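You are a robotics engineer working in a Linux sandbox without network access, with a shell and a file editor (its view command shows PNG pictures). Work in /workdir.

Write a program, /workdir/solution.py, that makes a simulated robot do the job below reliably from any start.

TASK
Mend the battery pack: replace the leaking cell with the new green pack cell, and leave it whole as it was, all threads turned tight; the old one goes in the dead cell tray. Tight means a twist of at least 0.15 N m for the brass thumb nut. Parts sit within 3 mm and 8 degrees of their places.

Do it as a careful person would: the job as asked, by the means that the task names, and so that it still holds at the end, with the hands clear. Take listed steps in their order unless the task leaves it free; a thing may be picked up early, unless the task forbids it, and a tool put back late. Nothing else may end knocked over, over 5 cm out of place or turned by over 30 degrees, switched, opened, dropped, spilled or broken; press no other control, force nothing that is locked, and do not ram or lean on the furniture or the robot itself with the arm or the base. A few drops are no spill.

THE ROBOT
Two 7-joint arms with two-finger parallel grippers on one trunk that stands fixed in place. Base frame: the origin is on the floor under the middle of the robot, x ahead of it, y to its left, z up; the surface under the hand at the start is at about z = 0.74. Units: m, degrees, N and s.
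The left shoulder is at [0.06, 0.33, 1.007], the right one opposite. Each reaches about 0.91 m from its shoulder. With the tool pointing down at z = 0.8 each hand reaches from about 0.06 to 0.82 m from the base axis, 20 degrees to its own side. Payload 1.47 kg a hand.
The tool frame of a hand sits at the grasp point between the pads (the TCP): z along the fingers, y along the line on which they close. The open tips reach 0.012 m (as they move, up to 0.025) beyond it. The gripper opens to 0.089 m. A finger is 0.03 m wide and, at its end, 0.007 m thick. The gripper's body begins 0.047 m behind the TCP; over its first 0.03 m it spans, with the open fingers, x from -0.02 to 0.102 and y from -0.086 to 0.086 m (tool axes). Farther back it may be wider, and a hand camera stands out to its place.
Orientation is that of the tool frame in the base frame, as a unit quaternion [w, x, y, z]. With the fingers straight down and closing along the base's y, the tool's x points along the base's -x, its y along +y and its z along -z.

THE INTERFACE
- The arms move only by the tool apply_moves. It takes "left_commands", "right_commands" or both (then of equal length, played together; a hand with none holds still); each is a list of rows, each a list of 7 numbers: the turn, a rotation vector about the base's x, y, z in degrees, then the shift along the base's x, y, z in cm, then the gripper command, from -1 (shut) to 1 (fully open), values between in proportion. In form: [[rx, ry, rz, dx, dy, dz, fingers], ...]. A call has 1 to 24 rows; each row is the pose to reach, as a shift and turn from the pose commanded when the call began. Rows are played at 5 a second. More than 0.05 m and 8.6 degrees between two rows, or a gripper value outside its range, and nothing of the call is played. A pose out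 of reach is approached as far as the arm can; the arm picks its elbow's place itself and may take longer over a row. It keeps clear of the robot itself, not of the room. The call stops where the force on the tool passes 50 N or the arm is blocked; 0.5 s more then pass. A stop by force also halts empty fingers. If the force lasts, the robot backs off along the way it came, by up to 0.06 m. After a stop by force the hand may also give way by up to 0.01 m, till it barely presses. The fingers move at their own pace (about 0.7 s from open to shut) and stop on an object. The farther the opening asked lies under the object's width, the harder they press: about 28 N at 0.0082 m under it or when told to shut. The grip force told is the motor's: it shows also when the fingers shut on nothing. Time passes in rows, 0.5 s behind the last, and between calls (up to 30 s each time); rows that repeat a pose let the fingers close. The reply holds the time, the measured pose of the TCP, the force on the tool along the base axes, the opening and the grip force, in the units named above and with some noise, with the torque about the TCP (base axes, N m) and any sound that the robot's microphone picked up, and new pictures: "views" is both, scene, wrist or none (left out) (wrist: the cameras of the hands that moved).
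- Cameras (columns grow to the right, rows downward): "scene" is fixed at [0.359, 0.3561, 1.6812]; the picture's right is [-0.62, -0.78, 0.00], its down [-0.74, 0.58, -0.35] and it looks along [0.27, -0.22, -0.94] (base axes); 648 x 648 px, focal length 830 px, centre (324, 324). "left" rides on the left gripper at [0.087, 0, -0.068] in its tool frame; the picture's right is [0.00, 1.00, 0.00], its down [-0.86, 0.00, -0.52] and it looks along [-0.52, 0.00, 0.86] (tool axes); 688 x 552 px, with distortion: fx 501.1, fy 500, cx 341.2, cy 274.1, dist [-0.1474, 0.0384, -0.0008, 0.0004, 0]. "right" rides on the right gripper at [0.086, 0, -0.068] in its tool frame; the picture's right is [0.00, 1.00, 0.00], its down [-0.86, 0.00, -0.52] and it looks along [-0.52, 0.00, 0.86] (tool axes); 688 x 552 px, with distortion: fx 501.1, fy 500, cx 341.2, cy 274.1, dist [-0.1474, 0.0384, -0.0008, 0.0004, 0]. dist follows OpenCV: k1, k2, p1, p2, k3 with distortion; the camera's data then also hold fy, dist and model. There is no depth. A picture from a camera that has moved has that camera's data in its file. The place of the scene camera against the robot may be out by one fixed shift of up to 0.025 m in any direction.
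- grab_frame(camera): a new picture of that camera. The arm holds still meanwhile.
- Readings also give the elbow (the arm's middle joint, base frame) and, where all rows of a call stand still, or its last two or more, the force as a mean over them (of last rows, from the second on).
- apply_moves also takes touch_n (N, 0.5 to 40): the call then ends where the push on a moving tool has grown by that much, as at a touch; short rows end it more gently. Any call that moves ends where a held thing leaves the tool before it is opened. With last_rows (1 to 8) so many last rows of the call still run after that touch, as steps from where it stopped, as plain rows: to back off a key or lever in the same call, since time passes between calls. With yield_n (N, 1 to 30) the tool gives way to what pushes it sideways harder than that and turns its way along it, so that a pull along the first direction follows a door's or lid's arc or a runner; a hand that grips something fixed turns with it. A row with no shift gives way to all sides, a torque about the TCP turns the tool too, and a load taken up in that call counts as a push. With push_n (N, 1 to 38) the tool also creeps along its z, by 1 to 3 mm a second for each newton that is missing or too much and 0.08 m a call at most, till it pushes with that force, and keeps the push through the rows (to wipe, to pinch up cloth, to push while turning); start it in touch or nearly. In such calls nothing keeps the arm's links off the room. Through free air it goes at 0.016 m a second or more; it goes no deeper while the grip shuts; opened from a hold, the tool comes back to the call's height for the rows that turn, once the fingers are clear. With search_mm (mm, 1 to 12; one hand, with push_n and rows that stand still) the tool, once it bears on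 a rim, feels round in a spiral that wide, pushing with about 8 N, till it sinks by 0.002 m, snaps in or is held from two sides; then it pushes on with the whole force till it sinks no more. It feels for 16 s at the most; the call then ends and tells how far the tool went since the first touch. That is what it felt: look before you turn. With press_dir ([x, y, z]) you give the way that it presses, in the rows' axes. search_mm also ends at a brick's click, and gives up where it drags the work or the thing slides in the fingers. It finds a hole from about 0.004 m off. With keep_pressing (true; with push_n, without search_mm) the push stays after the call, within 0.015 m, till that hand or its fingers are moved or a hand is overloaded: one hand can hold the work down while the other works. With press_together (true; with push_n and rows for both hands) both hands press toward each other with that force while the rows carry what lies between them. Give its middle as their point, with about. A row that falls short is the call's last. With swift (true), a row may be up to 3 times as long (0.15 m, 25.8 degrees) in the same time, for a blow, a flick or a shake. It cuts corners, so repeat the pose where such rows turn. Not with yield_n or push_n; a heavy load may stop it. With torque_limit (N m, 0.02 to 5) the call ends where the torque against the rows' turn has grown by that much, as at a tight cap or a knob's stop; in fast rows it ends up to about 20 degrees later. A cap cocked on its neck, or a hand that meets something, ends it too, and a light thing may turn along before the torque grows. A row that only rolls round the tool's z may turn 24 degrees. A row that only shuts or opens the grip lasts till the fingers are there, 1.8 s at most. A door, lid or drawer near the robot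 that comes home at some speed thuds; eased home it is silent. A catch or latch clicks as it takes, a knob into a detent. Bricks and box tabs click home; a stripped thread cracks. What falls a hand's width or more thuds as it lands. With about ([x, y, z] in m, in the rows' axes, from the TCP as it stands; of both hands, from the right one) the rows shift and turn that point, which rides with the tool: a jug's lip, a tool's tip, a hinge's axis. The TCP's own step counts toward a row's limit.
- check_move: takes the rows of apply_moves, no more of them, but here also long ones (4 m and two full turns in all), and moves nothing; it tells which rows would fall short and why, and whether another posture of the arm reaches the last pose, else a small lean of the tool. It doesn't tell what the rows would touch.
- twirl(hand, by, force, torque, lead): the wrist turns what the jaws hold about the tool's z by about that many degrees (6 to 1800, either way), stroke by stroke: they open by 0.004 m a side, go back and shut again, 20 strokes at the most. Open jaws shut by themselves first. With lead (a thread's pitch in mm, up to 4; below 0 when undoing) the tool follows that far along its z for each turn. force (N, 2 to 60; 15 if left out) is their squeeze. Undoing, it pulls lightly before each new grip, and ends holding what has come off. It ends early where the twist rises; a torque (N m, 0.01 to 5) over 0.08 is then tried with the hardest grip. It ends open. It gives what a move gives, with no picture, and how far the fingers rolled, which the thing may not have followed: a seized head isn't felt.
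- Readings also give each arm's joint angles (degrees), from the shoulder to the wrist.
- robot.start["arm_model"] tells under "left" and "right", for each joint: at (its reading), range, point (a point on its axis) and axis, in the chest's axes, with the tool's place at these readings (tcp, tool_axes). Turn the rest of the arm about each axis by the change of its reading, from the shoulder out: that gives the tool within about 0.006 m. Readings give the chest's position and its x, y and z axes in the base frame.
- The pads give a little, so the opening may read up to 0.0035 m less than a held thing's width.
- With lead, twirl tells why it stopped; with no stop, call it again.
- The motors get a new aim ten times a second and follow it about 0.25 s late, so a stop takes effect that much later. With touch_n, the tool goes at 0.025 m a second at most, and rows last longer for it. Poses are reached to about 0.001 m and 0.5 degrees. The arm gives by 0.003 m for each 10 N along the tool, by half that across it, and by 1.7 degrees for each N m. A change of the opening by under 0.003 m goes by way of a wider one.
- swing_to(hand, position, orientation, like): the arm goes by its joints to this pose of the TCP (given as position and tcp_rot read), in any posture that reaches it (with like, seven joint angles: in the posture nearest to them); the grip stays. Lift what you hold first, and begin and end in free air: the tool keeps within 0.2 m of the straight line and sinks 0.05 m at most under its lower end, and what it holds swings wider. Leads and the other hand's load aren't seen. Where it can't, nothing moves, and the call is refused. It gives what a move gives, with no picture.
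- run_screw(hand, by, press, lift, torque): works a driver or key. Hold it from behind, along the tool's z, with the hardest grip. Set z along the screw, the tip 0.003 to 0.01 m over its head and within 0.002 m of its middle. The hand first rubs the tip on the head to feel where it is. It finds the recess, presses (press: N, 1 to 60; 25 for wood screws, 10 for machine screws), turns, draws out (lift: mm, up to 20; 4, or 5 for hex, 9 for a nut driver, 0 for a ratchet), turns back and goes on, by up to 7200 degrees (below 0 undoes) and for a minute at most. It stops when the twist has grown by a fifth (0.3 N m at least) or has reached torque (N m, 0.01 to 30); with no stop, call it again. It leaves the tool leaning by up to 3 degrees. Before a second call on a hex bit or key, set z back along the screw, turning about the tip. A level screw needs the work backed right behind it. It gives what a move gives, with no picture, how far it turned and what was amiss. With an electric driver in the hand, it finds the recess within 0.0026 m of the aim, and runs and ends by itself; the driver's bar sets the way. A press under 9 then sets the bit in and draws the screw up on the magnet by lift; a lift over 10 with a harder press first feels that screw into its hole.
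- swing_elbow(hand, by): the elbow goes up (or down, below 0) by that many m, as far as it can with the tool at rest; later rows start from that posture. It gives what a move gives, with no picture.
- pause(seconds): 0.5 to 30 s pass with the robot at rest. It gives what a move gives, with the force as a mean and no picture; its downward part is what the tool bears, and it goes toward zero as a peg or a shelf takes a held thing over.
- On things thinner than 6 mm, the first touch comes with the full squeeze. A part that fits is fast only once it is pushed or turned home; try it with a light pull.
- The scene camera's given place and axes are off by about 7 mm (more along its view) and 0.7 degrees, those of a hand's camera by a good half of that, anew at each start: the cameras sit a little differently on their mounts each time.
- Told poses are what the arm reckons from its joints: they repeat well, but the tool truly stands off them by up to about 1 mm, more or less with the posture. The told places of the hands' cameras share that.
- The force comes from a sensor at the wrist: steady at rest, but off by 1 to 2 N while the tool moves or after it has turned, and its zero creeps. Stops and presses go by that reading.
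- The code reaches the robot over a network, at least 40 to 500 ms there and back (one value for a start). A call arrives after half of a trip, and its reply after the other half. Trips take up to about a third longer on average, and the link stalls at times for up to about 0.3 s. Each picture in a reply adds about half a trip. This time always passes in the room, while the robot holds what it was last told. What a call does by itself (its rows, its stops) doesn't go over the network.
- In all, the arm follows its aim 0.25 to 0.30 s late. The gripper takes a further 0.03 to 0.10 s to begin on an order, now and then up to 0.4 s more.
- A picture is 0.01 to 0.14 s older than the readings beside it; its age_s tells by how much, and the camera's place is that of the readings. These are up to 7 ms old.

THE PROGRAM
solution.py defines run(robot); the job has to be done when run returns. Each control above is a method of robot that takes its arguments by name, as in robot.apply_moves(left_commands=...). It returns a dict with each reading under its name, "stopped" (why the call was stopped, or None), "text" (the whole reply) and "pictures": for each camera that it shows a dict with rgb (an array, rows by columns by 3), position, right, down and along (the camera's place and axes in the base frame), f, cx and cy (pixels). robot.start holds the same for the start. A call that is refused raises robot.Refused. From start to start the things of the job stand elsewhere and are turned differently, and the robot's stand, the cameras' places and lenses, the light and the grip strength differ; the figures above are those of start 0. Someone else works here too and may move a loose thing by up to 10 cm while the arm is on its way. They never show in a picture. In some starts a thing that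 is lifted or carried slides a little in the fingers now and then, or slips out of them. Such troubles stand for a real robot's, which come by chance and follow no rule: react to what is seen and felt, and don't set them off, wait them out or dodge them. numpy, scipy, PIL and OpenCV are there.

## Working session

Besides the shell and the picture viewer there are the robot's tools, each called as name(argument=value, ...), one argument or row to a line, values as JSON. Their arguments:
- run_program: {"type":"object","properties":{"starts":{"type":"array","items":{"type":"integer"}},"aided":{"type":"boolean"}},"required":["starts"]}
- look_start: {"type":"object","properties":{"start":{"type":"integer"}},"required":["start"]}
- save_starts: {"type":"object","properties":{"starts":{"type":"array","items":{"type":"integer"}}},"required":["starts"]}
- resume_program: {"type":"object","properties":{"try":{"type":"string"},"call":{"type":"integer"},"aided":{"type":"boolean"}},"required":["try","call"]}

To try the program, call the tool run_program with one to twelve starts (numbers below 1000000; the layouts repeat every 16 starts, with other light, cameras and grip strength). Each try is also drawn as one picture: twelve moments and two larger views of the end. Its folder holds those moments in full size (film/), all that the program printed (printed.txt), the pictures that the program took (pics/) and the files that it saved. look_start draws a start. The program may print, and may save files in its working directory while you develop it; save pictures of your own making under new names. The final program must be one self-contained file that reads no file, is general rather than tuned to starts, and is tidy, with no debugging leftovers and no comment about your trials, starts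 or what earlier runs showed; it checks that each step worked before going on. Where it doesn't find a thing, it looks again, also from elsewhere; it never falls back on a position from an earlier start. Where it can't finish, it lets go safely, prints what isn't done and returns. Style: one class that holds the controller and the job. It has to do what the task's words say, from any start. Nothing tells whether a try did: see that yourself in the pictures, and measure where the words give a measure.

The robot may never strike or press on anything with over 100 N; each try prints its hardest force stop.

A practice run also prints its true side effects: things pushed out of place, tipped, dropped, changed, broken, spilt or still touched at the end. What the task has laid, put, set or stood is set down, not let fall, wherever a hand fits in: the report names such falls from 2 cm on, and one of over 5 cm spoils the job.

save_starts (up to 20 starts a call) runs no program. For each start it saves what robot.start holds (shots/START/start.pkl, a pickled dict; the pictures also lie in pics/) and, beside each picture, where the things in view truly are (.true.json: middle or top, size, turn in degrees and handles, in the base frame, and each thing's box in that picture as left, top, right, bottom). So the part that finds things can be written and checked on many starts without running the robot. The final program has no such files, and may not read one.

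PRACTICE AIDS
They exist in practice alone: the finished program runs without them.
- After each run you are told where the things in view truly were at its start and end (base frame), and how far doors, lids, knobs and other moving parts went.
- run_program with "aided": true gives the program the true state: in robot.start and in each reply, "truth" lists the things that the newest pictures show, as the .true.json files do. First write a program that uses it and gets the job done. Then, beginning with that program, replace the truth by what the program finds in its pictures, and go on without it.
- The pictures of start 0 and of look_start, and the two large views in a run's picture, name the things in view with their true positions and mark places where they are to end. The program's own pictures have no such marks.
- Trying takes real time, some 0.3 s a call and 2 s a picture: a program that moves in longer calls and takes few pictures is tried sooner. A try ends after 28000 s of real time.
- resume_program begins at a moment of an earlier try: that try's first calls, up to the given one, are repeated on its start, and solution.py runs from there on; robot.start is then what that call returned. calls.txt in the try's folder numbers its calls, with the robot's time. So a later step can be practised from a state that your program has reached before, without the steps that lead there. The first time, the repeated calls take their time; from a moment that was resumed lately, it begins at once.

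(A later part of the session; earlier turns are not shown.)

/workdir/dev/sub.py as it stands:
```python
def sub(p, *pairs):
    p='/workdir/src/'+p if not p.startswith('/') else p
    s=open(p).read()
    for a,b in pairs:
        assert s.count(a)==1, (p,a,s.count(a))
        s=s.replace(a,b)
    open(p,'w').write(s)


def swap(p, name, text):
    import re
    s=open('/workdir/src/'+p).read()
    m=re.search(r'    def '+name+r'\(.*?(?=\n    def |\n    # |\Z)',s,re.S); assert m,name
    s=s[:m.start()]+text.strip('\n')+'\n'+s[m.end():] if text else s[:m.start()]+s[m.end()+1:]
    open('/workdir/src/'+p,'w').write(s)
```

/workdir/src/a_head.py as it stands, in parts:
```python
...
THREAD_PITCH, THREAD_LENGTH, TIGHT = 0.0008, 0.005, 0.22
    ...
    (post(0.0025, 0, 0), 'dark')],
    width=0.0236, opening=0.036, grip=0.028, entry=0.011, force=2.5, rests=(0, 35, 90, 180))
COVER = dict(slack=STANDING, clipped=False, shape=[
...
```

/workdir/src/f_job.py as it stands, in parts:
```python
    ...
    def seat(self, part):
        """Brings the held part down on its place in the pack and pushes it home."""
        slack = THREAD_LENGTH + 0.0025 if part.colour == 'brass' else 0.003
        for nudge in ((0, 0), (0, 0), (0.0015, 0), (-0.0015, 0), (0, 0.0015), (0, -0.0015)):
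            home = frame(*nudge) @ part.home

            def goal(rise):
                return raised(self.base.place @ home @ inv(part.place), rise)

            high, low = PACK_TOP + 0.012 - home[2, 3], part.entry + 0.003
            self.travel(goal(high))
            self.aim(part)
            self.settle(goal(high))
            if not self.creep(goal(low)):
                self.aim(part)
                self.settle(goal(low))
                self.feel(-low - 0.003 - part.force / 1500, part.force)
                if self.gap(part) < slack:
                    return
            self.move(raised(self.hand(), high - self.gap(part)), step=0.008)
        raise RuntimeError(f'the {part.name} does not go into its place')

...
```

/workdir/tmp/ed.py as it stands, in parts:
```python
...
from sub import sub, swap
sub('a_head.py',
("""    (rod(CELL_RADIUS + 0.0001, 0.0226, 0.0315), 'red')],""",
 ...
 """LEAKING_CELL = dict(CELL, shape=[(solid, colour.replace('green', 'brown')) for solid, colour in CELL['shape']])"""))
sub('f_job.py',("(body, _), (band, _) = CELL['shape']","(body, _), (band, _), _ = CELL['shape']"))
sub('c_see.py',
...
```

```bash
cd /workdir; for s in 14 3 6 9 11 1 5 10; do echo "--- $s"; awk '/TRIAL/{printf "\n"} /^##/{sub(/ F.*/,""); sub(/## /,""); printf "%s | ", $0} /roll<unscrew.*STOP/{printf "B "} /Error/{print}' runs/027_start$s/log.txt | cut -c1-200; echo; done
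```

```text
--- 14

light 0.8 1.1 gap 10.4 | firm 0.5 1.2 gap 10.3 | 
light 0.0 0.9 gap 9.6 | firm -0.7 0.2 gap 5.1 | rolled in [0.0, -0.04, 0.01] | 
light -1.0 -0.3 gap 8.6 | firm -1.2 -0.2 gap 8.5 | 
light -1.6 0.8 gap 8.8 | firm -1.6 0.1 gap 8.0 | 
light 0.2 -0.9 gap 8.2 | firm 0.4 -2.4 gap 4.9 | B B 
light -0.8 -0.5 gap 4.4 | rolled in [0.02, 0.0, 0.01] | 
light 1.6 0.8 gap 10.1 | firm 1.9 0.7 gap 10.3 | 
light 0.6 -0.0 gap 8.0 | firm 0.5 -0.4 gap 4.5 | 

--- 3

light -0.5 2.2 gap 10.1 | firm -0.5 2.3 gap 10.2 | 
light -0.2 -0.7 gap 4.7 | rolled in [0.04, 0.01, 0.01] | 
light -0.3 0.7 gap 9.2 | firm -0.3 -0.0 gap 4.8 | B B 
light -1.4 0.6 gap 8.6 | firm -1.5 0.3 gap 8.2 | 
light 1.5 0.4 gap 4.4 | rolled in [-0.05, 0.01, -0.02] | 
light -1.9 0.7 gap 9.3 | firm -1.5 0.6 gap 8.4 | 
light -1.6 1.0 gap 9.0 | firm -1.7 1.0 gap 8.9 | 
light -0.2 0.6 gap 7.7 | firm 1.3 1.1 gap 4.2 | 

--- 6

light -0.1 -0.6 gap 5.2 | rolled in [-0.07, 0.01, 0.03] | 
light 0.5 -1.3 gap 4.5 | B B 
light -1.5 1.3 gap 8.8 | firm -1.8 1.3 gap 8.7 | 
light -2.7 -0.9 gap 9.2 | firm -2.0 -0.9 gap 7.5 | 
light -3.4 -0.8 gap 8.7 | firm -3.7 -0.7 gap 8.4 | 
light -3.0 0.1 gap 8.6 | firm -2.4 -0.2 gap 4.9 | rolled in [-0.05, 0.01, 0.03] | 
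light 0.6 -1.0 gap 9.0 | firm 0.7 -1.4 gap 5.0 | 

--- 9

light 0.3 1.3 gap 8.8 | firm 0.0 0.6 gap 4.7 | rolled in [-0.02, -0.03, 0.02] | 
light 0.8 -0.9 gap 4.1 | B 
light -0.2 1.3 gap 8.2 | firm -0.5 0.9 gap 4.6 | rolled in [0.08, 0.01, 0.02] | 
light 1.7 -0.2 gap 5.5 | 

--- 11

light 0.6 -0.5 gap 8.7 | firm 1.0 -0.7 gap 4.7 | rolled in [0.0, -0.05, 0.01] | 
light 1.2 -0.0 gap 4.1 | B B 
light -1.8 1.0 gap 9.3 | firm -1.5 0.5 gap 8.7 | 
light -1.0 -0.2 gap 5.0 | rolled in [-0.08, 0.02, -0.03] | 
light -1.0 -1.2 gap 5.0 | 

--- 1

light 0.3 -1.0 gap 8.1 | firm 0.0 -1.2 gap 4.9 | rolled in [0.02, -0.03, 0.0] | 
light -0.9 -1.2 gap 5.1 | 
light 0.5 1.6 gap 10.4 | firm 0.4 -0.6 gap 5.0 | rolled in [-0.04, 0.03, -0.01] | 
light -1.3 0.2 gap 9.2 | firm -1.3 0.3 gap 8.9 | 
light -1.9 0.7 gap 9.0 | firm -1.5 0.5 gap 8.7 | 
light -0.8 0.6 gap 8.4 | firm -1.0 0.6 gap 4.7 | 

--- 5

light 0.7 -0.5 gap 9.1 | firm 1.7 -0.5 gap 5.1 | rolled in [0.01, 0.02, 0.0] | 
light 1.0 0.2 gap 9.4 | firm 0.8 -0.1 gap 5.1 | 
light 0.6 -0.4 gap 8.9 | firm 1.5 -0.5 gap 4.8 | rolled in [0.04, -0.01, 0.02] | 
light 0.8 0.5 gap 9.0 | firm 1.8 -0.8 gap 5.0 | 

--- 10

light 0.8 -1.5 gap 3.7 | rolled in [0.03, 0.03, 0.02] | 
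light 0.5 -0.9 gap 4.4 | B B 
light -1.9 0.2 gap 8.8 | firm -2.5 0.1 gap 7.4 | rolled in [0.01, 0.02, 0.01] |     raise RuntimeError(f'the fingers missed the {thing.name}')
RuntimeError: the fingers missed the thumb nut
```

```bash
cd /workdir && python - <<'E'
import sys
sys.path.insert(0,'dev')
from sub import sub
sub('a_head.py',("entry=0.011, force=2.5,","entry=0.011, force=10,"))
sub('f_job.py',("slack = THREAD_LENGTH + 0.0025 if","slack = THREAD_LENGTH + 0.0014 if"))
E
sed -i 's/^DROPS, SHARE, CHANCE, SEED = .*/DROPS, SHARE, CHANCE, SEED = 2, 0.7, 0.2, 1/' dev/devclass.py
python build.py all; rm -rf src_028; cp -r src src_028
```

```text
1703 lines
```

run_program(
  starts=[16,17,18,19,21,22,25,26,27,30,20,23],
  aided=true,
)

```text
start 16: the program ran to its end; ended at 1605 s after 833 calls; force stops 0; side effects: none; picture: runs/028_start16/film.png
truly, at the start (base frame, m): battery pack base middle [0.539, 0.198, 0.776], turned -110.0 degrees; battery pack cover middle [0.539, 0.198, 0.789], turned -110.0 degrees; green pack cell middle [0.57, 0.024, 0.749], turned -68.0 degrees; brass thumb nut middle [0.56, 0.258, 0.809], turned -110.0 degrees; brass thumb nut middle [0.517, 0.138, 0.809], turned -110.0 degrees; dead cell tray top [0.656, 0.395, 0.744], turned 90.0 degrees; battery box switch middle [0.686, -0.119, 0.827], turned to -12.0 degrees (shut -12.0, open 12.0); yellow banana lead middle [0.458, -0.12, 0.742]; yellow rig plug middle [0.569, -0.094, 0.745], turned 90.0 degrees; yellow rig plug middle [0.569, -0.146, 0.745], turned 90.0 degrees; black banana lead middle [0.466, -0.23, 0.742]; black rig plug middle [0.577, -0.204, 0.745], turned 90.0 degrees; battery box middle [0.716, -0.12, 0.782], turned -90.0 degrees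; dead cell tray middle [0.656, 0.395, 0.752], turned -90.0 degrees; black rig plug middle [0.577, -0.256, 0.745], turned 90.0 degrees; spare cell holder middle [0.666, 0.27, 0.749], turned -90.0 degrees
truly, at the end (base frame, m): battery pack base middle [0.539, 0.202, 0.776], turned -111.0 degrees; battery pack cover middle [0.54, 0.202, 0.789], turned -111.0 degrees; brass thumb nut middle [0.562, 0.261, 0.809], turned -34.0 degrees; brass thumb nut middle [0.516, 0.142, 0.809], turned -4.0 degrees; leaking cell middle [0.658, 0.38, 0.753], turned 90.0 degrees; spare cell holder middle [0.666, 0.27, 0.749], turned -90.0 degrees; dead cell tray middle [0.656, 0.395, 0.752], turned -90.0 degrees; battery pack leaflet middle [0.871, 0.185, 0.873], turned -81.0 degrees; black banana lead middle [0.466, -0.23, 0.742]; red rig plug middle [0.573, -0.315, 0.745], turned 90.0 degrees; black rig plug middle [0.577, -0.204, 0.745], turned 90.0 degrees; yellow banana lead middle [0.458, -0.12, 0.742]; yellow rig plug middle [0.569, -0.094, 0.745], turned 90.0 degrees; converter middle [0.716, -0.408, 0.787], turned -90.0 degrees; yellow rig plug middle [0.569, -0.146, 0.745], turned 90.0 degrees; battery box switch middle [0.686, -0.119, 0.827], turned to -12.0 degrees (shut -12.0, open 12.0)
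truly, parts that move: battery box switch turns from -12 (shut) to 12 (open) degrees: -12 at the start, -12 to -12 on the way, -12 at the end
Trying to take off the clamp bar: the left hand fell short of its goal
Trying to fit the new cell: the new cell is not where it was
Trying to tighten the thumb nut: the thumb nut is not where it was
Trying to tighten the thumb nut: the thumb nut is not where it was
The pack is mended.

start 17: the program ran to its end; ended at 1599 s after 823 calls; force stops 0; side effects: none; picture: runs/028_start17/film.png
truly, at the start (base frame, m): battery pack base middle [0.553, 0.197, 0.776], turned -121.0 degrees; battery pack cover middle [0.553, 0.197, 0.789], turned -121.0 degrees; green pack cell middle [0.554, 0.044, 0.749], turned -82.0 degrees; brass thumb nut middle [0.586, 0.252, 0.809], turned -121.0 degrees; brass thumb nut middle [0.52, 0.142, 0.809], turned -121.0 degrees; dead cell tray top [0.706, 0.395, 0.744], turned 90.0 degrees; yellow banana lead middle [0.508, -0.12, 0.742]; yellow rig plug middle [0.619, -0.094, 0.745], turned 90.0 degrees; yellow rig plug middle [0.619, -0.146, 0.745], turned 90.0 degrees; battery box switch middle [0.736, -0.119, 0.827], turned to -12.0 degrees (shut -12.0, open 12.0); black banana lead middle [0.516, -0.23, 0.742]; black rig plug middle [0.627, -0.204, 0.745], turned 90.0 degrees; black rig plug middle [0.627, -0.256, 0.745], turned 90.0 degrees; battery box middle [0.766, -0.12, 0.782], turned -90.0 degrees; red rig plug middle [0.623, -0.315, 0.745], turned 90.0 degrees; ammeter middle [0.766, -0.252, 0.802], turned -90.0 degrees
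truly, at the end (base frame, m): battery pack base middle [0.552, 0.198, 0.776], turned -121.0 degrees; battery pack cover middle [0.552, 0.198, 0.789], turned -121.0 degrees; brass thumb nut middle [0.585, 0.253, 0.809], turned -50.0 degrees; brass thumb nut middle [0.519, 0.144, 0.809], turned -176.0 degrees; leaking cell middle [0.703, 0.38, 0.753], turned 90.0 degrees; dead cell tray top [0.706, 0.395, 0.744], turned 90.0 degrees; spare cell holder middle [0.716, 0.27, 0.749], turned -90.0 degrees; dead cell tray middle [0.706, 0.395, 0.752], turned -90.0 degrees; yellow rig plug middle [0.619, -0.094, 0.745], turned 90.0 degrees; red rig plug middle [0.623, -0.315, 0.745], turned 90.0 degrees; yellow banana lead middle [0.508, -0.12, 0.742]; battery pack leaflet middle [0.92, 0.223, 0.873], turned -105.0 degrees; battery box switch middle [0.736, -0.119, 0.827], turned to -12.0 degrees (shut -12.0, open 12.0); black rig plug middle [0.627, -0.256, 0.745], turned 90.0 degrees; yellow rig plug middle [0.619, -0.146, 0.745], turned 90.0 degrees; black rig plug middle [0.627, -0.204, 0.745], turned 90.0 degrees
truly, parts that move: battery box switch turns from -12 (shut) to 12 (open) degrees: -12 at the start, -12 to -12 on the way, -12 at the end
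Trying to take off the thumb nut: the thumb nut slipped out of the fingers
Trying to take off the board: the board slipped out of the fingers
Trying to take off the clamp bar: there is no room to set the clamp bar down
The pack is mended.

start 18: the program ran to its end; ended at 689 s after 394 calls; force stops 0; side effects: pack bar1 is still touched; picture: runs/028_start18/film.png
truly, at the start (base frame, m): battery pack base middle [0.459, 0.239, 0.776], turned -100.0 degrees; battery pack cover middle [0.459, 0.239, 0.789], turned -100.0 degrees; green pack cell middle [0.581, 0.16, 0.749], turned -85.0 degrees; brass thumb nut middle [0.471, 0.302, 0.809], turned -100.0 degrees; brass thumb nut middle [0.448, 0.176, 0.809], turned -100.0 degrees; dead cell tray top [0.606, 0.445, 0.744], turned 90.0 degrees; battery box switch middle [0.636, -0.069, 0.827], turned to -12.0 degrees (shut -12.0, open 12.0); yellow rig plug middle [0.519, -0.044, 0.745], turned 90.0 degrees; yellow banana lead middle [0.408, -0.07, 0.742]; yellow rig plug middle [0.519, -0.096, 0.745], turned 90.0 degrees; battery box middle [0.666, -0.07, 0.782], turned -90.0 degrees; black rig plug middle [0.527, -0.154, 0.745], turned 90.0 degrees; black banana lead middle [0.416, -0.18, 0.742]; black rig plug middle [0.527, -0.206, 0.745], turned 90.0 degrees; ammeter middle [0.666, -0.202, 0.802], turned -90.0 degrees; red rig plug middle [0.523, -0.265, 0.745], turned 90.0 degrees
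truly, at the end (base frame, m): battery pack base middle [0.455, 0.236, 0.776], turned -94.0 degrees; battery pack cover middle [0.464, 0.422, 0.773], turned 0.0 degrees; green pack cell middle [0.422, 0.239, 0.761], turned -94.0 degrees; green pack cell middle [0.581, 0.16, 0.749], turned -85.0 degrees; green pack cell middle [0.488, 0.234, 0.761], turned -94.0 degrees; cell clamp bar middle [0.32, 0.402, 0.745], turned 0.0 degrees; cell clamp bar middle [0.411, 0.042, 0.886], turned -105.0 degrees; protection board middle [0.471, 0.091, 0.75], turned 165.0 degrees; brass thumb nut middle [0.33, 0.232, 0.747], turned 162.0 degrees; brass thumb nut middle [0.33, 0.28, 0.747], turned -172.0 degrees; leaking cell middle [0.455, 0.236, 0.761], turned -94.0 degrees; dead cell tray top [0.606, 0.445, 0.744], turned 90.0 degrees; yellow banana lead middle [0.408, -0.07, 0.742]; yellow rig plug middle [0.519, -0.096, 0.745], turned 90.0 degrees; spare cell holder middle [0.616, 0.32, 0.749], turned -90.0 degrees; battery box switch middle [0.636, -0.069, 0.827], turned to -12.0 degrees (shut -12.0, open 12.0)
truly, parts that move: battery box switch turns from -12 (shut) to 12 (open) degrees: -12 at the start, -12 to -12 on the way, -12 at the end
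lamp bar: the left hand fell short of its goal
Trying to take off the clamp bar: stopped in row 7 (left hand): the arm was blocked (arm near the other arm); the commanded pose is now the measured one
Trying to take off the clamp bar: stopped in row 2 (left hand): the arm was blocked (arm near the other arm); the commanded pose is now the measured one
Trying to take off the clamp bar: stopped in row 2 (left hand): the arm was blocked (arm near the other arm); the commanded pose is now the measured one
Trying to take off the clamp bar: stopped in row 2 (left hand): the arm was blocked (arm near the other arm); the commanded pose is now the measured one
Trying to take off the clamp bar: stopped in row 2 (left hand): the arm was blocked (arm near the other arm); the commanded pose is now the measured one
Trying to take off the clamp bar: stopped in row 2 (left hand): the arm was blocked (arm near the other arm); the commanded pose is now the measured one
Trying to take off the clamp bar: stopped in row 2 (left hand): the arm was blocked (arm near the other arm); the commanded pose is now the measured one
Trying to let go: stopped in row 2 (left hand): the arm was blocked (arm near the other arm); the commanded pose is now the measured one
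Trying to let go: stopped in row 2 (left hand): the arm was blocked (arm near the other arm); the commanded pose is now the measured one
Trying to let go: stopped in row 2 (left hand): the arm was blocked (arm near the other arm); the commanded pose is now the measured one
Trying to let go: stopped in row 2 (left hand): the arm was blocked (arm near the other arm); the commanded pose is now the measured one
Trying to let go: stopped in row 2 (left hand): the arm was blocked (arm near the other arm); the commanded pose is now the measured one
Trying to let go: stopped in row 2 (left hand): the arm was blocked (arm near the other arm); the commanded pose is now the measured one
Trying to let go: stopped in row 2 (left hand): the arm was blocked (arm near the other arm); the commanded pose is now the measured one
Trying to let go: stopped in row 2 (left hand): the arm was blocked (arm near the other arm); the commanded pose is now the measured one
Not done: take off the clamp bar, find the leaking cell, put the leaking cell in the tray, fit the new cell, fit the clamp bar, fit the clamp bar, fit the board, fit the cover, tighten the thumb nut, tighten the thumb nut, tighten the thumb nut, push the pack back, draw the hands back

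start 19: the program ran to its end; ended at 1930 s after 911 calls; force stops 0; side effects: none; picture: runs/028_start19/film.png
truly, at the start (base frame, m): battery pack base middle [0.666, 0.07, 0.776], turned -42.0 degrees; battery pack cover middle [0.666, 0.07, 0.789], turned -42.0 degrees; green pack cell middle [0.56, 0.21, 0.749], turned -159.0 degrees; brass thumb nut middle [0.618, 0.113, 0.809], turned -42.0 degrees; brass thumb nut middle [0.714, 0.028, 0.809], turned -42.0 degrees; dead cell tray top [0.656, 0.395, 0.744], turned 90.0 degrees; yellow banana lead middle [0.458, -0.12, 0.742]; battery box switch middle [0.686, -0.119, 0.827], turned to -12.0 degrees (shut -12.0, open 12.0); yellow rig plug middle [0.569, -0.094, 0.745], turned 90.0 degrees; yellow rig plug middle [0.569, -0.146, 0.745], turned 90.0 degrees; black banana lead middle [0.466, -0.23, 0.742]; black rig plug middle [0.577, -0.204, 0.745], turned 90.0 degrees; black rig plug middle [0.577, -0.256, 0.745], turned 90.0 degrees; battery box middle [0.716, -0.12, 0.782], turned -90.0 degrees; dead cell tray middle [0.656, 0.395, 0.752], turned -90.0 degrees; spare cell holder middle [0.666, 0.27, 0.749], turned -90.0 degrees
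truly, at the end (base frame, m): battery pack base middle [0.668, 0.072, 0.776], turned -41.0 degrees; battery pack cover middle [0.668, 0.072, 0.789], turned -41.0 degrees; brass thumb nut middle [0.619, 0.114, 0.809], turned 59.0 degrees; brass thumb nut middle [0.716, 0.03, 0.809], turned -127.0 degrees; leaking cell middle [0.654, 0.382, 0.753], turned -90.0 degrees; dead cell tray top [0.656, 0.395, 0.744], turned 90.0 degrees; battery box switch middle [0.686, -0.119, 0.827], turned to -12.0 degrees (shut -12.0, open 12.0); battery box middle [0.716, -0.12, 0.782], turned -90.0 degrees; yellow rig plug middle [0.569, -0.094, 0.745], turned 90.0 degrees; spare cell holder middle [0.666, 0.27, 0.749], turned -90.0 degrees; battery pack leaflet middle [0.92, 0.184, 0.873], turned -91.0 degrees; yellow rig plug middle [0.569, -0.146, 0.745], turned 90.0 degrees; black banana lead middle [0.466, -0.23, 0.742]; yellow banana lead middle [0.458, -0.12, 0.742]; red rig plug middle [0.573, -0.315, 0.745], turned 90.0 degrees; ammeter middle [0.716, -0.252, 0.802], turned -90.0 degrees
truly, parts that move: battery box switch turns from -12 (shut) to 12 (open) degrees: -12 at the start, -12 to -12 on the way, -12 at the end
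Trying to take off the thumb nut: the thumb nut slipped out of the fingers
Trying to fit the clamp bar: the clamp bar slipped out of the fingers
Trying to fit the clamp bar: something is in the way of the clamp bar
The pack is mended.

start 21: the program ran to its end; ended at 1103 s after 633 calls; force stops 0; side effects: none; picture: runs/028_start21/film.png
truly, at the start (base frame, m): battery pack base middle [0.537, 0.157, 0.776], turned -71.0 degrees; battery pack cover middle [0.537, 0.157, 0.789], turned -71.0 degrees; green pack cell middle [0.735, 0.218, 0.752], turned -68.0 degrees; brass thumb nut middle [0.516, 0.217, 0.809], turned -71.0 degrees; brass thumb nut middle [0.557, 0.096, 0.809], turned -71.0 degrees; dead cell tray top [0.706, 0.445, 0.744], turned 90.0 degrees; yellow banana lead middle [0.508, -0.07, 0.742]; black banana lead middle [0.516, -0.18, 0.742]; yellow rig plug middle [0.619, -0.044, 0.745], turned 90.0 degrees; yellow rig plug middle [0.619, -0.096, 0.745], turned 90.0 degrees; black rig plug middle [0.627, -0.154, 0.745], turned 90.0 degrees; dead cell tray middle [0.706, 0.445, 0.752], turned -90.0 degrees; battery box switch middle [0.736, -0.069, 0.827], turned to -12.0 degrees (shut -12.0, open 12.0); black rig plug middle [0.627, -0.206, 0.745], turned 90.0 degrees
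truly, at the end (base frame, m): battery pack base middle [0.537, 0.154, 0.776], turned -69.0 degrees; battery pack cover middle [0.503, 0.342, 0.773], turned -75.0 degrees; green pack cell middle [0.506, 0.143, 0.761], turned -69.0 degrees; green pack cell middle [0.537, 0.154, 0.761], turned -70.0 degrees; cell clamp bar middle [0.531, 0.172, 0.776], turned -69.0 degrees; cell clamp bar middle [0.585, 0.323, 0.745], turned 9.0 degrees; protection board middle [0.651, 0.321, 0.75], turned 0.0 degrees; leaking cell middle [0.706, 0.429, 0.753], turned 90.0 degrees; dead cell tray top [0.706, 0.445, 0.744], turned 90.0 degrees; spare cell holder middle [0.686, 0.214, 0.749], turned -113.0 degrees; dead cell tray middle [0.706, 0.445, 0.752], turned -90.0 degrees; battery pack leaflet middle [0.916, 0.298, 0.873], turned -93.0 degrees; yellow rig plug middle [0.619, -0.044, 0.745], turned 90.0 degrees; black banana lead middle [0.516, -0.18, 0.742]; battery box switch middle [0.736, -0.069, 0.827], turned to -12.0 degrees (shut -12.0, open 12.0); red rig plug middle [0.623, -0.265, 0.745], turned 90.0 degrees
truly, parts that move: battery box switch turns from -12 (shut) to 12 (open) degrees: -12 at the start, -12 to -12 on the way, -12 at the end
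Trying to take off the thumb nut: the thumb nut slipped out of the fingers
Trying to take off the clamp bar: the clamp bar slipped out of the fingers
Trying to fit the clamp bar: something is in the way of the clamp bar
Trying to fit the clamp bar: something is in the way of the clamp bar
Trying to fit the clamp bar: something is in the way of the clamp bar
Trying to fit the clamp bar: something is in the way of the clamp bar
Trying to fit the clamp bar: something is in the way of the clamp bar
Trying to fit the clamp bar: something is in the way of the clamp bar
Trying to fit the clamp bar: something is in the way of the clamp bar
Trying to fit the clamp bar: something is in the way of the clamp bar
Not done: fit the clamp bar, fit the board, fit the cover, tighten the thumb nut, tighten the thumb nut, tighten the thumb nut, push the pack back, draw the hands back

start 22: the program ran to its end; ended at 1615 s after 847 calls; force stops 0; side effects: none; picture: runs/028_start22/film.png
truly, at the start (base frame, m): battery pack base middle [0.446, 0.224, 0.776], turned -126.0 degrees; battery pack cover middle [0.446, 0.224, 0.789], turned -126.0 degrees; green pack cell middle [0.425, 0.392, 0.749], turned 170.0 degrees; brass thumb nut middle [0.483, 0.276, 0.809], turned -126.0 degrees; brass thumb nut middle [0.408, 0.172, 0.809], turned -126.0 degrees; dead cell tray top [0.506, 0.545, 0.744], turned 90.0 degrees; battery box switch middle [0.536, 0.031, 0.827], turned to -12.0 degrees (shut -12.0, open 12.0); yellow rig plug middle [0.419, 0.056, 0.745], turned 90.0 degrees; yellow rig plug middle [0.419, 0.004, 0.745], turned 90.0 degrees; battery box middle [0.566, 0.03, 0.782], turned -90.0 degrees; yellow banana lead middle [0.308, 0.03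, 0.742]; dead cell tray middle [0.506, 0.545, 0.752], turned -90.0 degrees; black rig plug middle [0.427, -0.054, 0.745], turned 90.0 degrees; ammeter middle [0.566, -0.102, 0.802], turned -90.0 degrees; black banana lead middle [0.316, -0.08, 0.742]; black rig plug middle [0.427, -0.106, 0.745], turned 90.0 degrees
truly, at the end (base frame, m): battery pack base middle [0.447, 0.224, 0.776], turned 54.0 degrees; battery pack cover middle [0.446, 0.224, 0.789], turned 54.0 degrees; brass thumb nut middle [0.41, 0.172, 0.809], turned 166.0 degrees; brass thumb nut middle [0.485, 0.276, 0.809], turned -103.0 degrees; leaking cell middle [0.505, 0.531, 0.753], turned 90.0 degrees; dead cell tray top [0.506, 0.545, 0.744], turned 90.0 degrees; battery box switch middle [0.536, 0.031, 0.827], turned to -12.0 degrees (shut -12.0, open 12.0); yellow rig plug middle [0.419, 0.056, 0.745], turned 90.0 degrees; battery box middle [0.566, 0.03, 0.782], turned -90.0 degrees; spare cell holder middle [0.516, 0.42, 0.749], turned -90.0 degrees; yellow rig plug middle [0.419, 0.004, 0.745], turned 90.0 degrees; yellow banana lead middle [0.308, 0.03, 0.742]; load box middle [0.566, -0.418, 0.789], turned -90.0 degrees; converter middle [0.566, -0.258, 0.787], turned -90.0 degrees; battery pack leaflet middle [0.759, 0.269, 0.873], turned -87.0 degrees; black rig plug middle [0.427, -0.054, 0.745], turned 90.0 degrees
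truly, parts that move: battery box switch turns from -12 (shut) to 12 (open) degrees: -12 at the start, -12 to -12 on the way, -12 at the end
Trying to take off the thumb nut: the thumb nut slipped out of the fingers
Trying to take off the cover: the cover slipped out of the fingers
Trying to fit the cover: the cover is not where it was
The pack is mended.

start 25: the program ran to its end; ended at 1500 s after 780 calls; force stops 0; side effects: none; picture: runs/028_start25/film.png
truly, at the start (base frame, m): battery pack base middle [0.553, 0.193, 0.776], turned -94.0 degrees; battery pack cover middle [0.553, 0.193, 0.789], turned -94.0 degrees; green pack cell middle [0.7, 0.086, 0.749], turned -1.0 degrees; brass thumb nut middle [0.557, 0.257, 0.809], turned -94.0 degrees; brass thumb nut middle [0.548, 0.129, 0.809], turned -94.0 degrees; dead cell tray top [0.656, 0.395, 0.744], turned 90.0 degrees; dead cell tray middle [0.656, 0.395, 0.752], turned -90.0 degrees; yellow banana lead middle [0.458, -0.12, 0.742]; battery box switch middle [0.686, -0.119, 0.827], turned to -12.0 degrees (shut -12.0, open 12.0); yellow rig plug middle [0.569, -0.094, 0.745], turned 90.0 degrees; spare cell holder middle [0.666, 0.27, 0.749], turned -90.0 degrees; yellow rig plug middle [0.569, -0.146, 0.745], turned 90.0 degrees; black rig plug middle [0.577, -0.204, 0.745], turned 90.0 degrees; black banana lead middle [0.466, -0.23, 0.742]; battery box middle [0.716, -0.12, 0.782], turned -90.0 degrees; black rig plug middle [0.577, -0.256, 0.745], turned 90.0 degrees
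truly, at the end (base frame, m): battery pack base middle [0.549, 0.196, 0.776], turned -93.0 degrees; battery pack cover middle [0.55, 0.196, 0.789], turned -93.0 degrees; brass thumb nut middle [0.553, 0.26, 0.809], turned -165.0 degrees; brass thumb nut middle [0.546, 0.132, 0.809], turned -103.0 degrees; leaking cell middle [0.652, 0.38, 0.753], turned 90.0 degrees; dead cell tray top [0.656, 0.395, 0.744], turned 90.0 degrees; spare cell holder middle [0.666, 0.27, 0.749], turned -90.0 degrees; dead cell tray middle [0.656, 0.395, 0.752], turned -90.0 degrees; battery pack leaflet middle [0.881, 0.223, 0.873], turned -94.0 degrees; black banana lead middle [0.466, -0.23, 0.742]; red rig plug middle [0.573, -0.315, 0.745], turned 90.0 degrees; black rig plug middle [0.577, -0.256, 0.745], turned 90.0 degrees; black rig plug middle [0.577, -0.204, 0.745], turned 90.0 degrees; yellow banana lead middle [0.458, -0.12, 0.742]; yellow rig plug middle [0.569, -0.094, 0.745], turned 90.0 degrees; converter middle [0.716, -0.408, 0.787], turned -90.0 degrees
truly, parts that move: battery box switch turns from -12 (shut) to 12 (open) degrees: -12 at the start, -12 to -12 on the way, -12 at the end
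Trying to tighten the thumb nut: the thumb nut is not where it was
The pack is mended.

start 26: the program ran to its end; ended at 1613 s after 787 calls; force stops 0; side effects: none; picture: runs/028_start26/film.png
truly, at the start (base frame, m): battery pack base middle [0.63, 0.212, 0.776], turned -107.0 degrees; battery pack cover middle [0.63, 0.212, 0.789], turned -107.0 degrees; green pack cell middle [0.718, 0.523, 0.749], turned -163.0 degrees; brass thumb nut middle [0.649, 0.273, 0.809], turned -107.0 degrees; brass thumb nut middle [0.612, 0.151, 0.809], turned -107.0 degrees; dead cell tray top [0.822, 0.213, 0.744], turned 173.0 degrees; yellow banana lead middle [0.558, -0.02, 0.742]; black banana lead middle [0.566, -0.13, 0.742]; spare cell holder middle [0.766, 0.37, 0.749], turned -90.0 degrees; yellow rig plug middle [0.669, 0.006, 0.745], turned 90.0 degrees; yellow rig plug middle [0.669, -0.046, 0.745], turned 90.0 degrees; battery box switch middle [0.786, -0.019, 0.827], turned to -12.0 degrees (shut -12.0, open 12.0); black rig plug middle [0.677, -0.104, 0.745], turned 90.0 degrees; black rig plug middle [0.677, -0.156, 0.745], turned 90.0 degrees
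truly, at the end (base frame, m): battery pack base middle [0.63, 0.216, 0.776], turned -108.0 degrees; battery pack cover middle [0.632, 0.217, 0.789], turned -109.0 degrees; brass thumb nut middle [0.651, 0.277, 0.809], turned -7.0 degrees; brass thumb nut middle [0.61, 0.155, 0.809], turned -3.0 degrees; leaking cell middle [0.807, 0.212, 0.753], turned 172.0 degrees; dead cell tray top [0.822, 0.213, 0.744], turned 173.0 degrees; spare cell holder middle [0.766, 0.37, 0.749], turned -90.0 degrees; dead cell tray middle [0.822, 0.213, 0.752], turned -7.0 degrees; yellow rig plug middle [0.669, 0.006, 0.745], turned 90.0 degrees; battery box switch middle [0.786, -0.019, 0.827], turned to -12.0 degrees (shut -12.0, open 12.0); yellow banana lead middle [0.558, -0.02, 0.742]; battery pack leaflet middle [1.013, 0.261, 0.873], turned -87.0 degrees; battery box middle [0.816, -0.02, 0.782], turned -90.0 degrees; yellow rig plug middle [0.669, -0.046, 0.745], turned 90.0 degrees; black banana lead middle [0.566, -0.13, 0.742]; red rig plug middle [0.673, -0.215, 0.745], turned 90.0 degrees
truly, parts that move: battery box switch turns from -12 (shut) to 12 (open) degrees: -12 at the start, -12 to -12 on the way, -12 at the end
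Trying to take off the cover: the cover slipped out of the fingers
Trying to take off the board: the board slipped out of the fingers
The pack is mended.

start 27: the program ran to its end; ended at 1745 s after 850 calls; force stops 0; side effects: none; picture: runs/028_start27/film.png
truly, at the start (base frame, m): battery pack base middle [0.555, 0.165, 0.776], turned -22.0 degrees; battery pack cover middle [0.555, 0.165, 0.789], turned -22.0 degrees; green pack cell middle [0.731, 0.157, 0.749], turned -133.0 degrees; brass thumb nut middle [0.496, 0.189, 0.809], turned -22.0 degrees; brass thumb nut middle [0.615, 0.14, 0.809], turned -22.0 degrees; dead cell tray top [0.656, 0.445, 0.744], turned 90.0 degrees; yellow banana lead middle [0.458, -0.07, 0.742]; yellow rig plug middle [0.569, -0.044, 0.745], turned 90.0 degrees; battery box switch middle [0.686, -0.069, 0.827], turned to -12.0 degrees (shut -12.0, open 12.0); yellow rig plug middle [0.569, -0.096, 0.745], turned 90.0 degrees; black banana lead middle [0.466, -0.18, 0.742]; black rig plug middle [0.577, -0.154, 0.745], turned 90.0 degrees; dead cell tray middle [0.656, 0.445, 0.752], turned -90.0 degrees; spare cell holder middle [0.666, 0.32, 0.749], turned -90.0 degrees; black rig plug middle [0.577, -0.206, 0.745], turned 90.0 degrees; battery box middle [0.716, -0.07, 0.782], turned -90.0 degrees
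truly, at the end (base frame, m): battery pack base middle [0.548, 0.166, 0.776], turned -21.0 degrees; battery pack cover middle [0.549, 0.166, 0.789], turned -21.0 degrees; brass thumb nut middle [0.488, 0.189, 0.809], turned 85.0 degrees; brass thumb nut middle [0.608, 0.143, 0.809], turned -95.0 degrees; leaking cell middle [0.656, 0.429, 0.753], turned -90.0 degrees; dead cell tray top [0.656, 0.445, 0.744], turned 90.0 degrees; spare cell holder middle [0.666, 0.32, 0.749], turned -90.0 degrees; yellow rig plug middle [0.569, -0.044, 0.745], turned 90.0 degrees; yellow banana lead middle [0.458, -0.07, 0.742]; battery box switch middle [0.686, -0.069, 0.827], turned to -12.0 degrees (shut -12.0, open 12.0); yellow rig plug middle [0.569, -0.096, 0.745], turned 90.0 degrees; red rig plug middle [0.573, -0.265, 0.745], turned 90.0 degrees; dead cell tray middle [0.656, 0.445, 0.752], turned -90.0 degrees; black banana lead middle [0.466, -0.18, 0.742]; battery box middle [0.716, -0.07, 0.782], turned -90.0 degrees; black rig plug middle [0.577, -0.206, 0.745], turned 90.0 degrees
truly, parts that move: battery box switch turns from -12 (shut) to 12 (open) degrees: -12 at the start, -12 to -12 on the way, -12 at the end
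Trying to take off the cover: the cover slipped out of the fingers
Trying to fit the new cell: the new cell slipped out of the fingers
Trying to fit the clamp bar: the clamp bar slipped out of the fingers
Trying to fit the clamp bar: the clamp bar is not where it was
The pack is mended.

start 30: the program ran to its end; ended at 1678 s after 979 calls; force stops 0; side effects: none; picture: runs/028_start30/film.png
truly, at the start (base frame, m): battery pack base middle [0.423, 0.2, 0.776], turned -132.0 degrees; battery pack cover middle [0.423, 0.2, 0.789], turned -132.0 degrees; green pack cell middle [0.689, 0.297, 0.749], turned -114.0 degrees; brass thumb nut middle [0.466, 0.248, 0.809], turned -132.0 degrees; brass thumb nut middle [0.38, 0.153, 0.809], turned -132.0 degrees; dead cell tray top [0.606, 0.445, 0.744], turned 90.0 degrees; battery box switch middle [0.636, -0.069, 0.827], turned to -12.0 degrees (shut -12.0, open 12.0); yellow rig plug middle [0.519, -0.044, 0.745], turned 90.0 degrees; yellow banana lead middle [0.408, -0.07, 0.742]; yellow rig plug middle [0.519, -0.096, 0.745], turned 90.0 degrees; battery box middle [0.666, -0.07, 0.782], turned -90.0 degrees; black rig plug middle [0.527, -0.154, 0.745], turned 90.0 degrees; black banana lead middle [0.416, -0.18, 0.742]; black rig plug middle [0.527, -0.206, 0.745], turned 90.0 degrees; ammeter middle [0.666, -0.202, 0.802], turned -90.0 degrees; spare cell holder middle [0.616, 0.32, 0.749], turned -90.0 degrees
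truly, at the end (base frame, m): battery pack base middle [0.492, 0.254, 0.784], turned 116.0 degrees; battery pack cover middle [0.49, 0.253, 0.797], turned 116.0 degrees; brass thumb nut middle [0.516, 0.194, 0.817], turned -125.0 degrees; leaking cell middle [0.603, 0.429, 0.753], turned 90.0 degrees; dead cell tray top [0.606, 0.445, 0.744], turned 90.0 degrees; black rig plug middle [0.527, -0.206, 0.745], turned 90.0 degrees; black banana lead middle [0.416, -0.18, 0.742]; converter middle [0.666, -0.358, 0.787], turned -90.0 degrees; spare cell holder middle [0.616, 0.32, 0.749], turned -90.0 degrees; dead cell tray middle [0.606, 0.445, 0.752], turned -90.0 degrees; ammeter middle [0.666, -0.202, 0.802], turned -90.0 degrees; black rig plug middle [0.527, -0.154, 0.745], turned 90.0 degrees; load box middle [0.666, -0.518, 0.789], turned -90.0 degrees; yellow rig plug middle [0.519, -0.096, 0.745], turned 90.0 degrees; battery box switch middle [0.636, -0.069, 0.827], turned to -12.0 degrees (shut -12.0, open 12.0); yellow banana lead middle [0.408, -0.07, 0.742]
truly, parts that move: battery box switch turns from -12 (shut) to 12 (open) degrees: -12 at the start, -12 to -12 on the way, -12 at the end
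Trying to tighten the thumb nut: the thumb nut does not sit in its place
Trying to tighten the thumb nut: the fingers missed the thumb nut
Trying to tighten the thumb nut: the thumb nut does not come off
Trying to tighten the thumb nut: the thumb nut is not where it was
Trying to tighten the thumb nut: the thumb nut does not come off
Trying to tighten the thumb nut: the thumb nut is not where it was
Trying to tighten the thumb nut: something is in the way of the hand
Trying to tighten the thumb nut: the pack is nowhere to be seen
Trying to let go: something is in the way of the hand
Trying to let go: the thumb nut slipped out of the fingers
Trying to let go: the pack is nowhere to be seen
Trying to let go: the pack is nowhere to be seen
Trying to let go: the pack is nowhere to be seen
Trying to let go: the pack is nowhere to be seen
Trying to let go: the pack is nowhere to be seen
Trying to let go: the pack is nowhere to be seen
Not done: tighten the thumb nut, tighten the thumb nut, tighten the thumb nut, push the pack back, draw the hands back

start 20: the program ran to its end; ended at 1606 s after 786 calls; force stops 0; side effects: none; picture: runs/028_start20/film.png
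truly, at the start (base frame, m): battery pack base middle [0.437, 0.313, 0.776], turned -91.0 degrees; battery pack cover middle [0.437, 0.313, 0.789], turned -91.0 degrees; green pack cell middle [0.613, 0.268, 0.749], turned 105.0 degrees; brass thumb nut middle [0.439, 0.377, 0.809], turned -91.0 degrees; brass thumb nut middle [0.436, 0.249, 0.809], turned -91.0 degrees; dead cell tray top [0.606, 0.495, 0.744], turned 90.0 degrees; yellow banana lead middle [0.408, -0.02, 0.742]; yellow rig plug middle [0.519, 0.006, 0.745], turned 90.0 degrees; battery box switch middle [0.636, -0.019, 0.827], turned to -12.0 degrees (shut -12.0, open 12.0); yellow rig plug middle [0.519, -0.046, 0.745], turned 90.0 degrees; black banana lead middle [0.416, -0.13, 0.742]; black rig plug middle [0.527, -0.104, 0.745], turned 90.0 degrees; dead cell tray middle [0.606, 0.495, 0.752], turned -90.0 degrees; battery box middle [0.666, -0.02, 0.782], turned -90.0 degrees; black rig plug middle [0.527, -0.156, 0.745], turned 90.0 degrees; spare cell holder middle [0.616, 0.37, 0.749], turned -90.0 degrees
truly, at the end (base frame, m): battery pack base middle [0.439, 0.313, 0.776], turned -91.0 degrees; battery pack cover middle [0.44, 0.313, 0.789], turned -91.0 degrees; brass thumb nut middle [0.441, 0.377, 0.809], turned 17.0 degrees; brass thumb nut middle [0.438, 0.249, 0.809], turned -6.0 degrees; leaking cell middle [0.604, 0.481, 0.753], turned -90.0 degrees; dead cell tray top [0.606, 0.495, 0.744], turned 90.0 degrees; spare cell holder middle [0.616, 0.37, 0.749], turned -90.0 degrees; dead cell tray middle [0.606, 0.495, 0.752], turned -90.0 degrees; converter middle [0.666, -0.308, 0.787], turned -90.0 degrees; yellow rig plug middle [0.519, 0.006, 0.745], turned 90.0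 degrees; load box middle [0.666, -0.468, 0.789], turned -90.0 degrees; yellow banana lead middle [0.408, -0.02, 0.742]; black banana lead middle [0.416, -0.13, 0.742]; battery box switch middle [0.636, -0.019, 0.827], turned to -12.0 degrees (shut -12.0, open 12.0); battery pack leaflet middle [0.836, 0.289, 0.873], turned -91.0 degrees; yellow rig plug middle [0.519, -0.046, 0.745], turned 90.0 degrees
truly, parts that move: battery box switch turns from -12 (shut) to 12 (open) degrees: -12 at the start, -12 to -12 on the way, -12 at the end
Trying to find the leaking cell: stopped in row 9 (left hand): the arm was blocked (forearm on something outside); the commanded pose is now the measured one
Trying to put the leaking cell in the tray: the right hand fell short of its goal
Trying to put the leaking cell in the tray: the right hand fell short of its goal
The pack is mended.

start 23: the program ran to its end; ended at 1405 s after 723 calls; force stops 0; side effects: none; picture: runs/028_start23/film.png
truly, at the start (base frame, m): battery pack base middle [0.488, 0.126, 0.776], turned -109.0 degrees; battery pack cover middle [0.488, 0.126, 0.789], turned -109.0 degrees; green pack cell middle [0.662, 0.376, 0.749], turned -146.0 degrees; brass thumb nut middle [0.509, 0.187, 0.809], turned -109.0 degrees; brass thumb nut middle [0.467, 0.066, 0.809], turned -109.0 degrees; dead cell tray top [0.556, 0.445, 0.744], turned 90.0 degrees; battery box switch middle [0.586, -0.069, 0.827], turned to -12.0 degrees (shut -12.0, open 12.0); yellow rig plug middle [0.469, -0.044, 0.745], turned 90.0 degrees; yellow rig plug middle [0.469, -0.096, 0.745], turned 90.0 degrees; battery box middle [0.616, -0.07, 0.782], turned -90.0 degrees; yellow banana lead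 middle [0.358, -0.07, 0.742]; black rig plug middle [0.477, -0.154, 0.745], turned 90.0 degrees; spare cell holder middle [0.566, 0.32, 0.749], turned -90.0 degrees; dead cell tray middle [0.556, 0.445, 0.752], turned -90.0 degrees; ammeter middle [0.616, -0.202, 0.802], turned -90.0 degrees; black rig plug middle [0.477, -0.206, 0.745], turned 90.0 degrees
truly, at the end (base frame, m): battery pack base middle [0.482, 0.125, 0.776], turned -113.0 degrees; battery pack cover middle [0.483, 0.125, 0.789], turned -113.0 degrees; brass thumb nut middle [0.507, 0.184, 0.809], turned -9.0 degrees; brass thumb nut middle [0.458, 0.066, 0.809], turned 24.0 degrees; leaking cell middle [0.553, 0.429, 0.753], turned 90.0 degrees; dead cell tray top [0.556, 0.445, 0.744], turned 90.0 degrees; spare cell holder middle [0.566, 0.32, 0.749], turned -90.0 degrees; battery box switch middle [0.586, -0.069, 0.827], turned to -12.0 degrees (shut -12.0, open 12.0); yellow rig plug middle [0.469, -0.044, 0.745], turned 90.0 degrees; battery box middle [0.616, -0.07, 0.782], turned -90.0 degrees; dead cell tray middle [0.556, 0.445, 0.752], turned -90.0 degrees; battery pack leaflet middle [0.822, 0.212, 0.873], turned -91.0 degrees; red rig plug middle [0.473, -0.265, 0.745], turned 90.0 degrees; converter middle [0.616, -0.358, 0.787], turned -90.0 degrees; yellow rig plug middle [0.469, -0.096, 0.745], turned 90.0 degrees; black rig plug middle [0.477, -0.206, 0.745], turned 90.0 degrees
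truly, parts that move: battery box switch turns from -12 (shut) to 12 (open) degrees: -12 at the start, -12 to -12 on the way, -12 at the end
The pack is mended.
```

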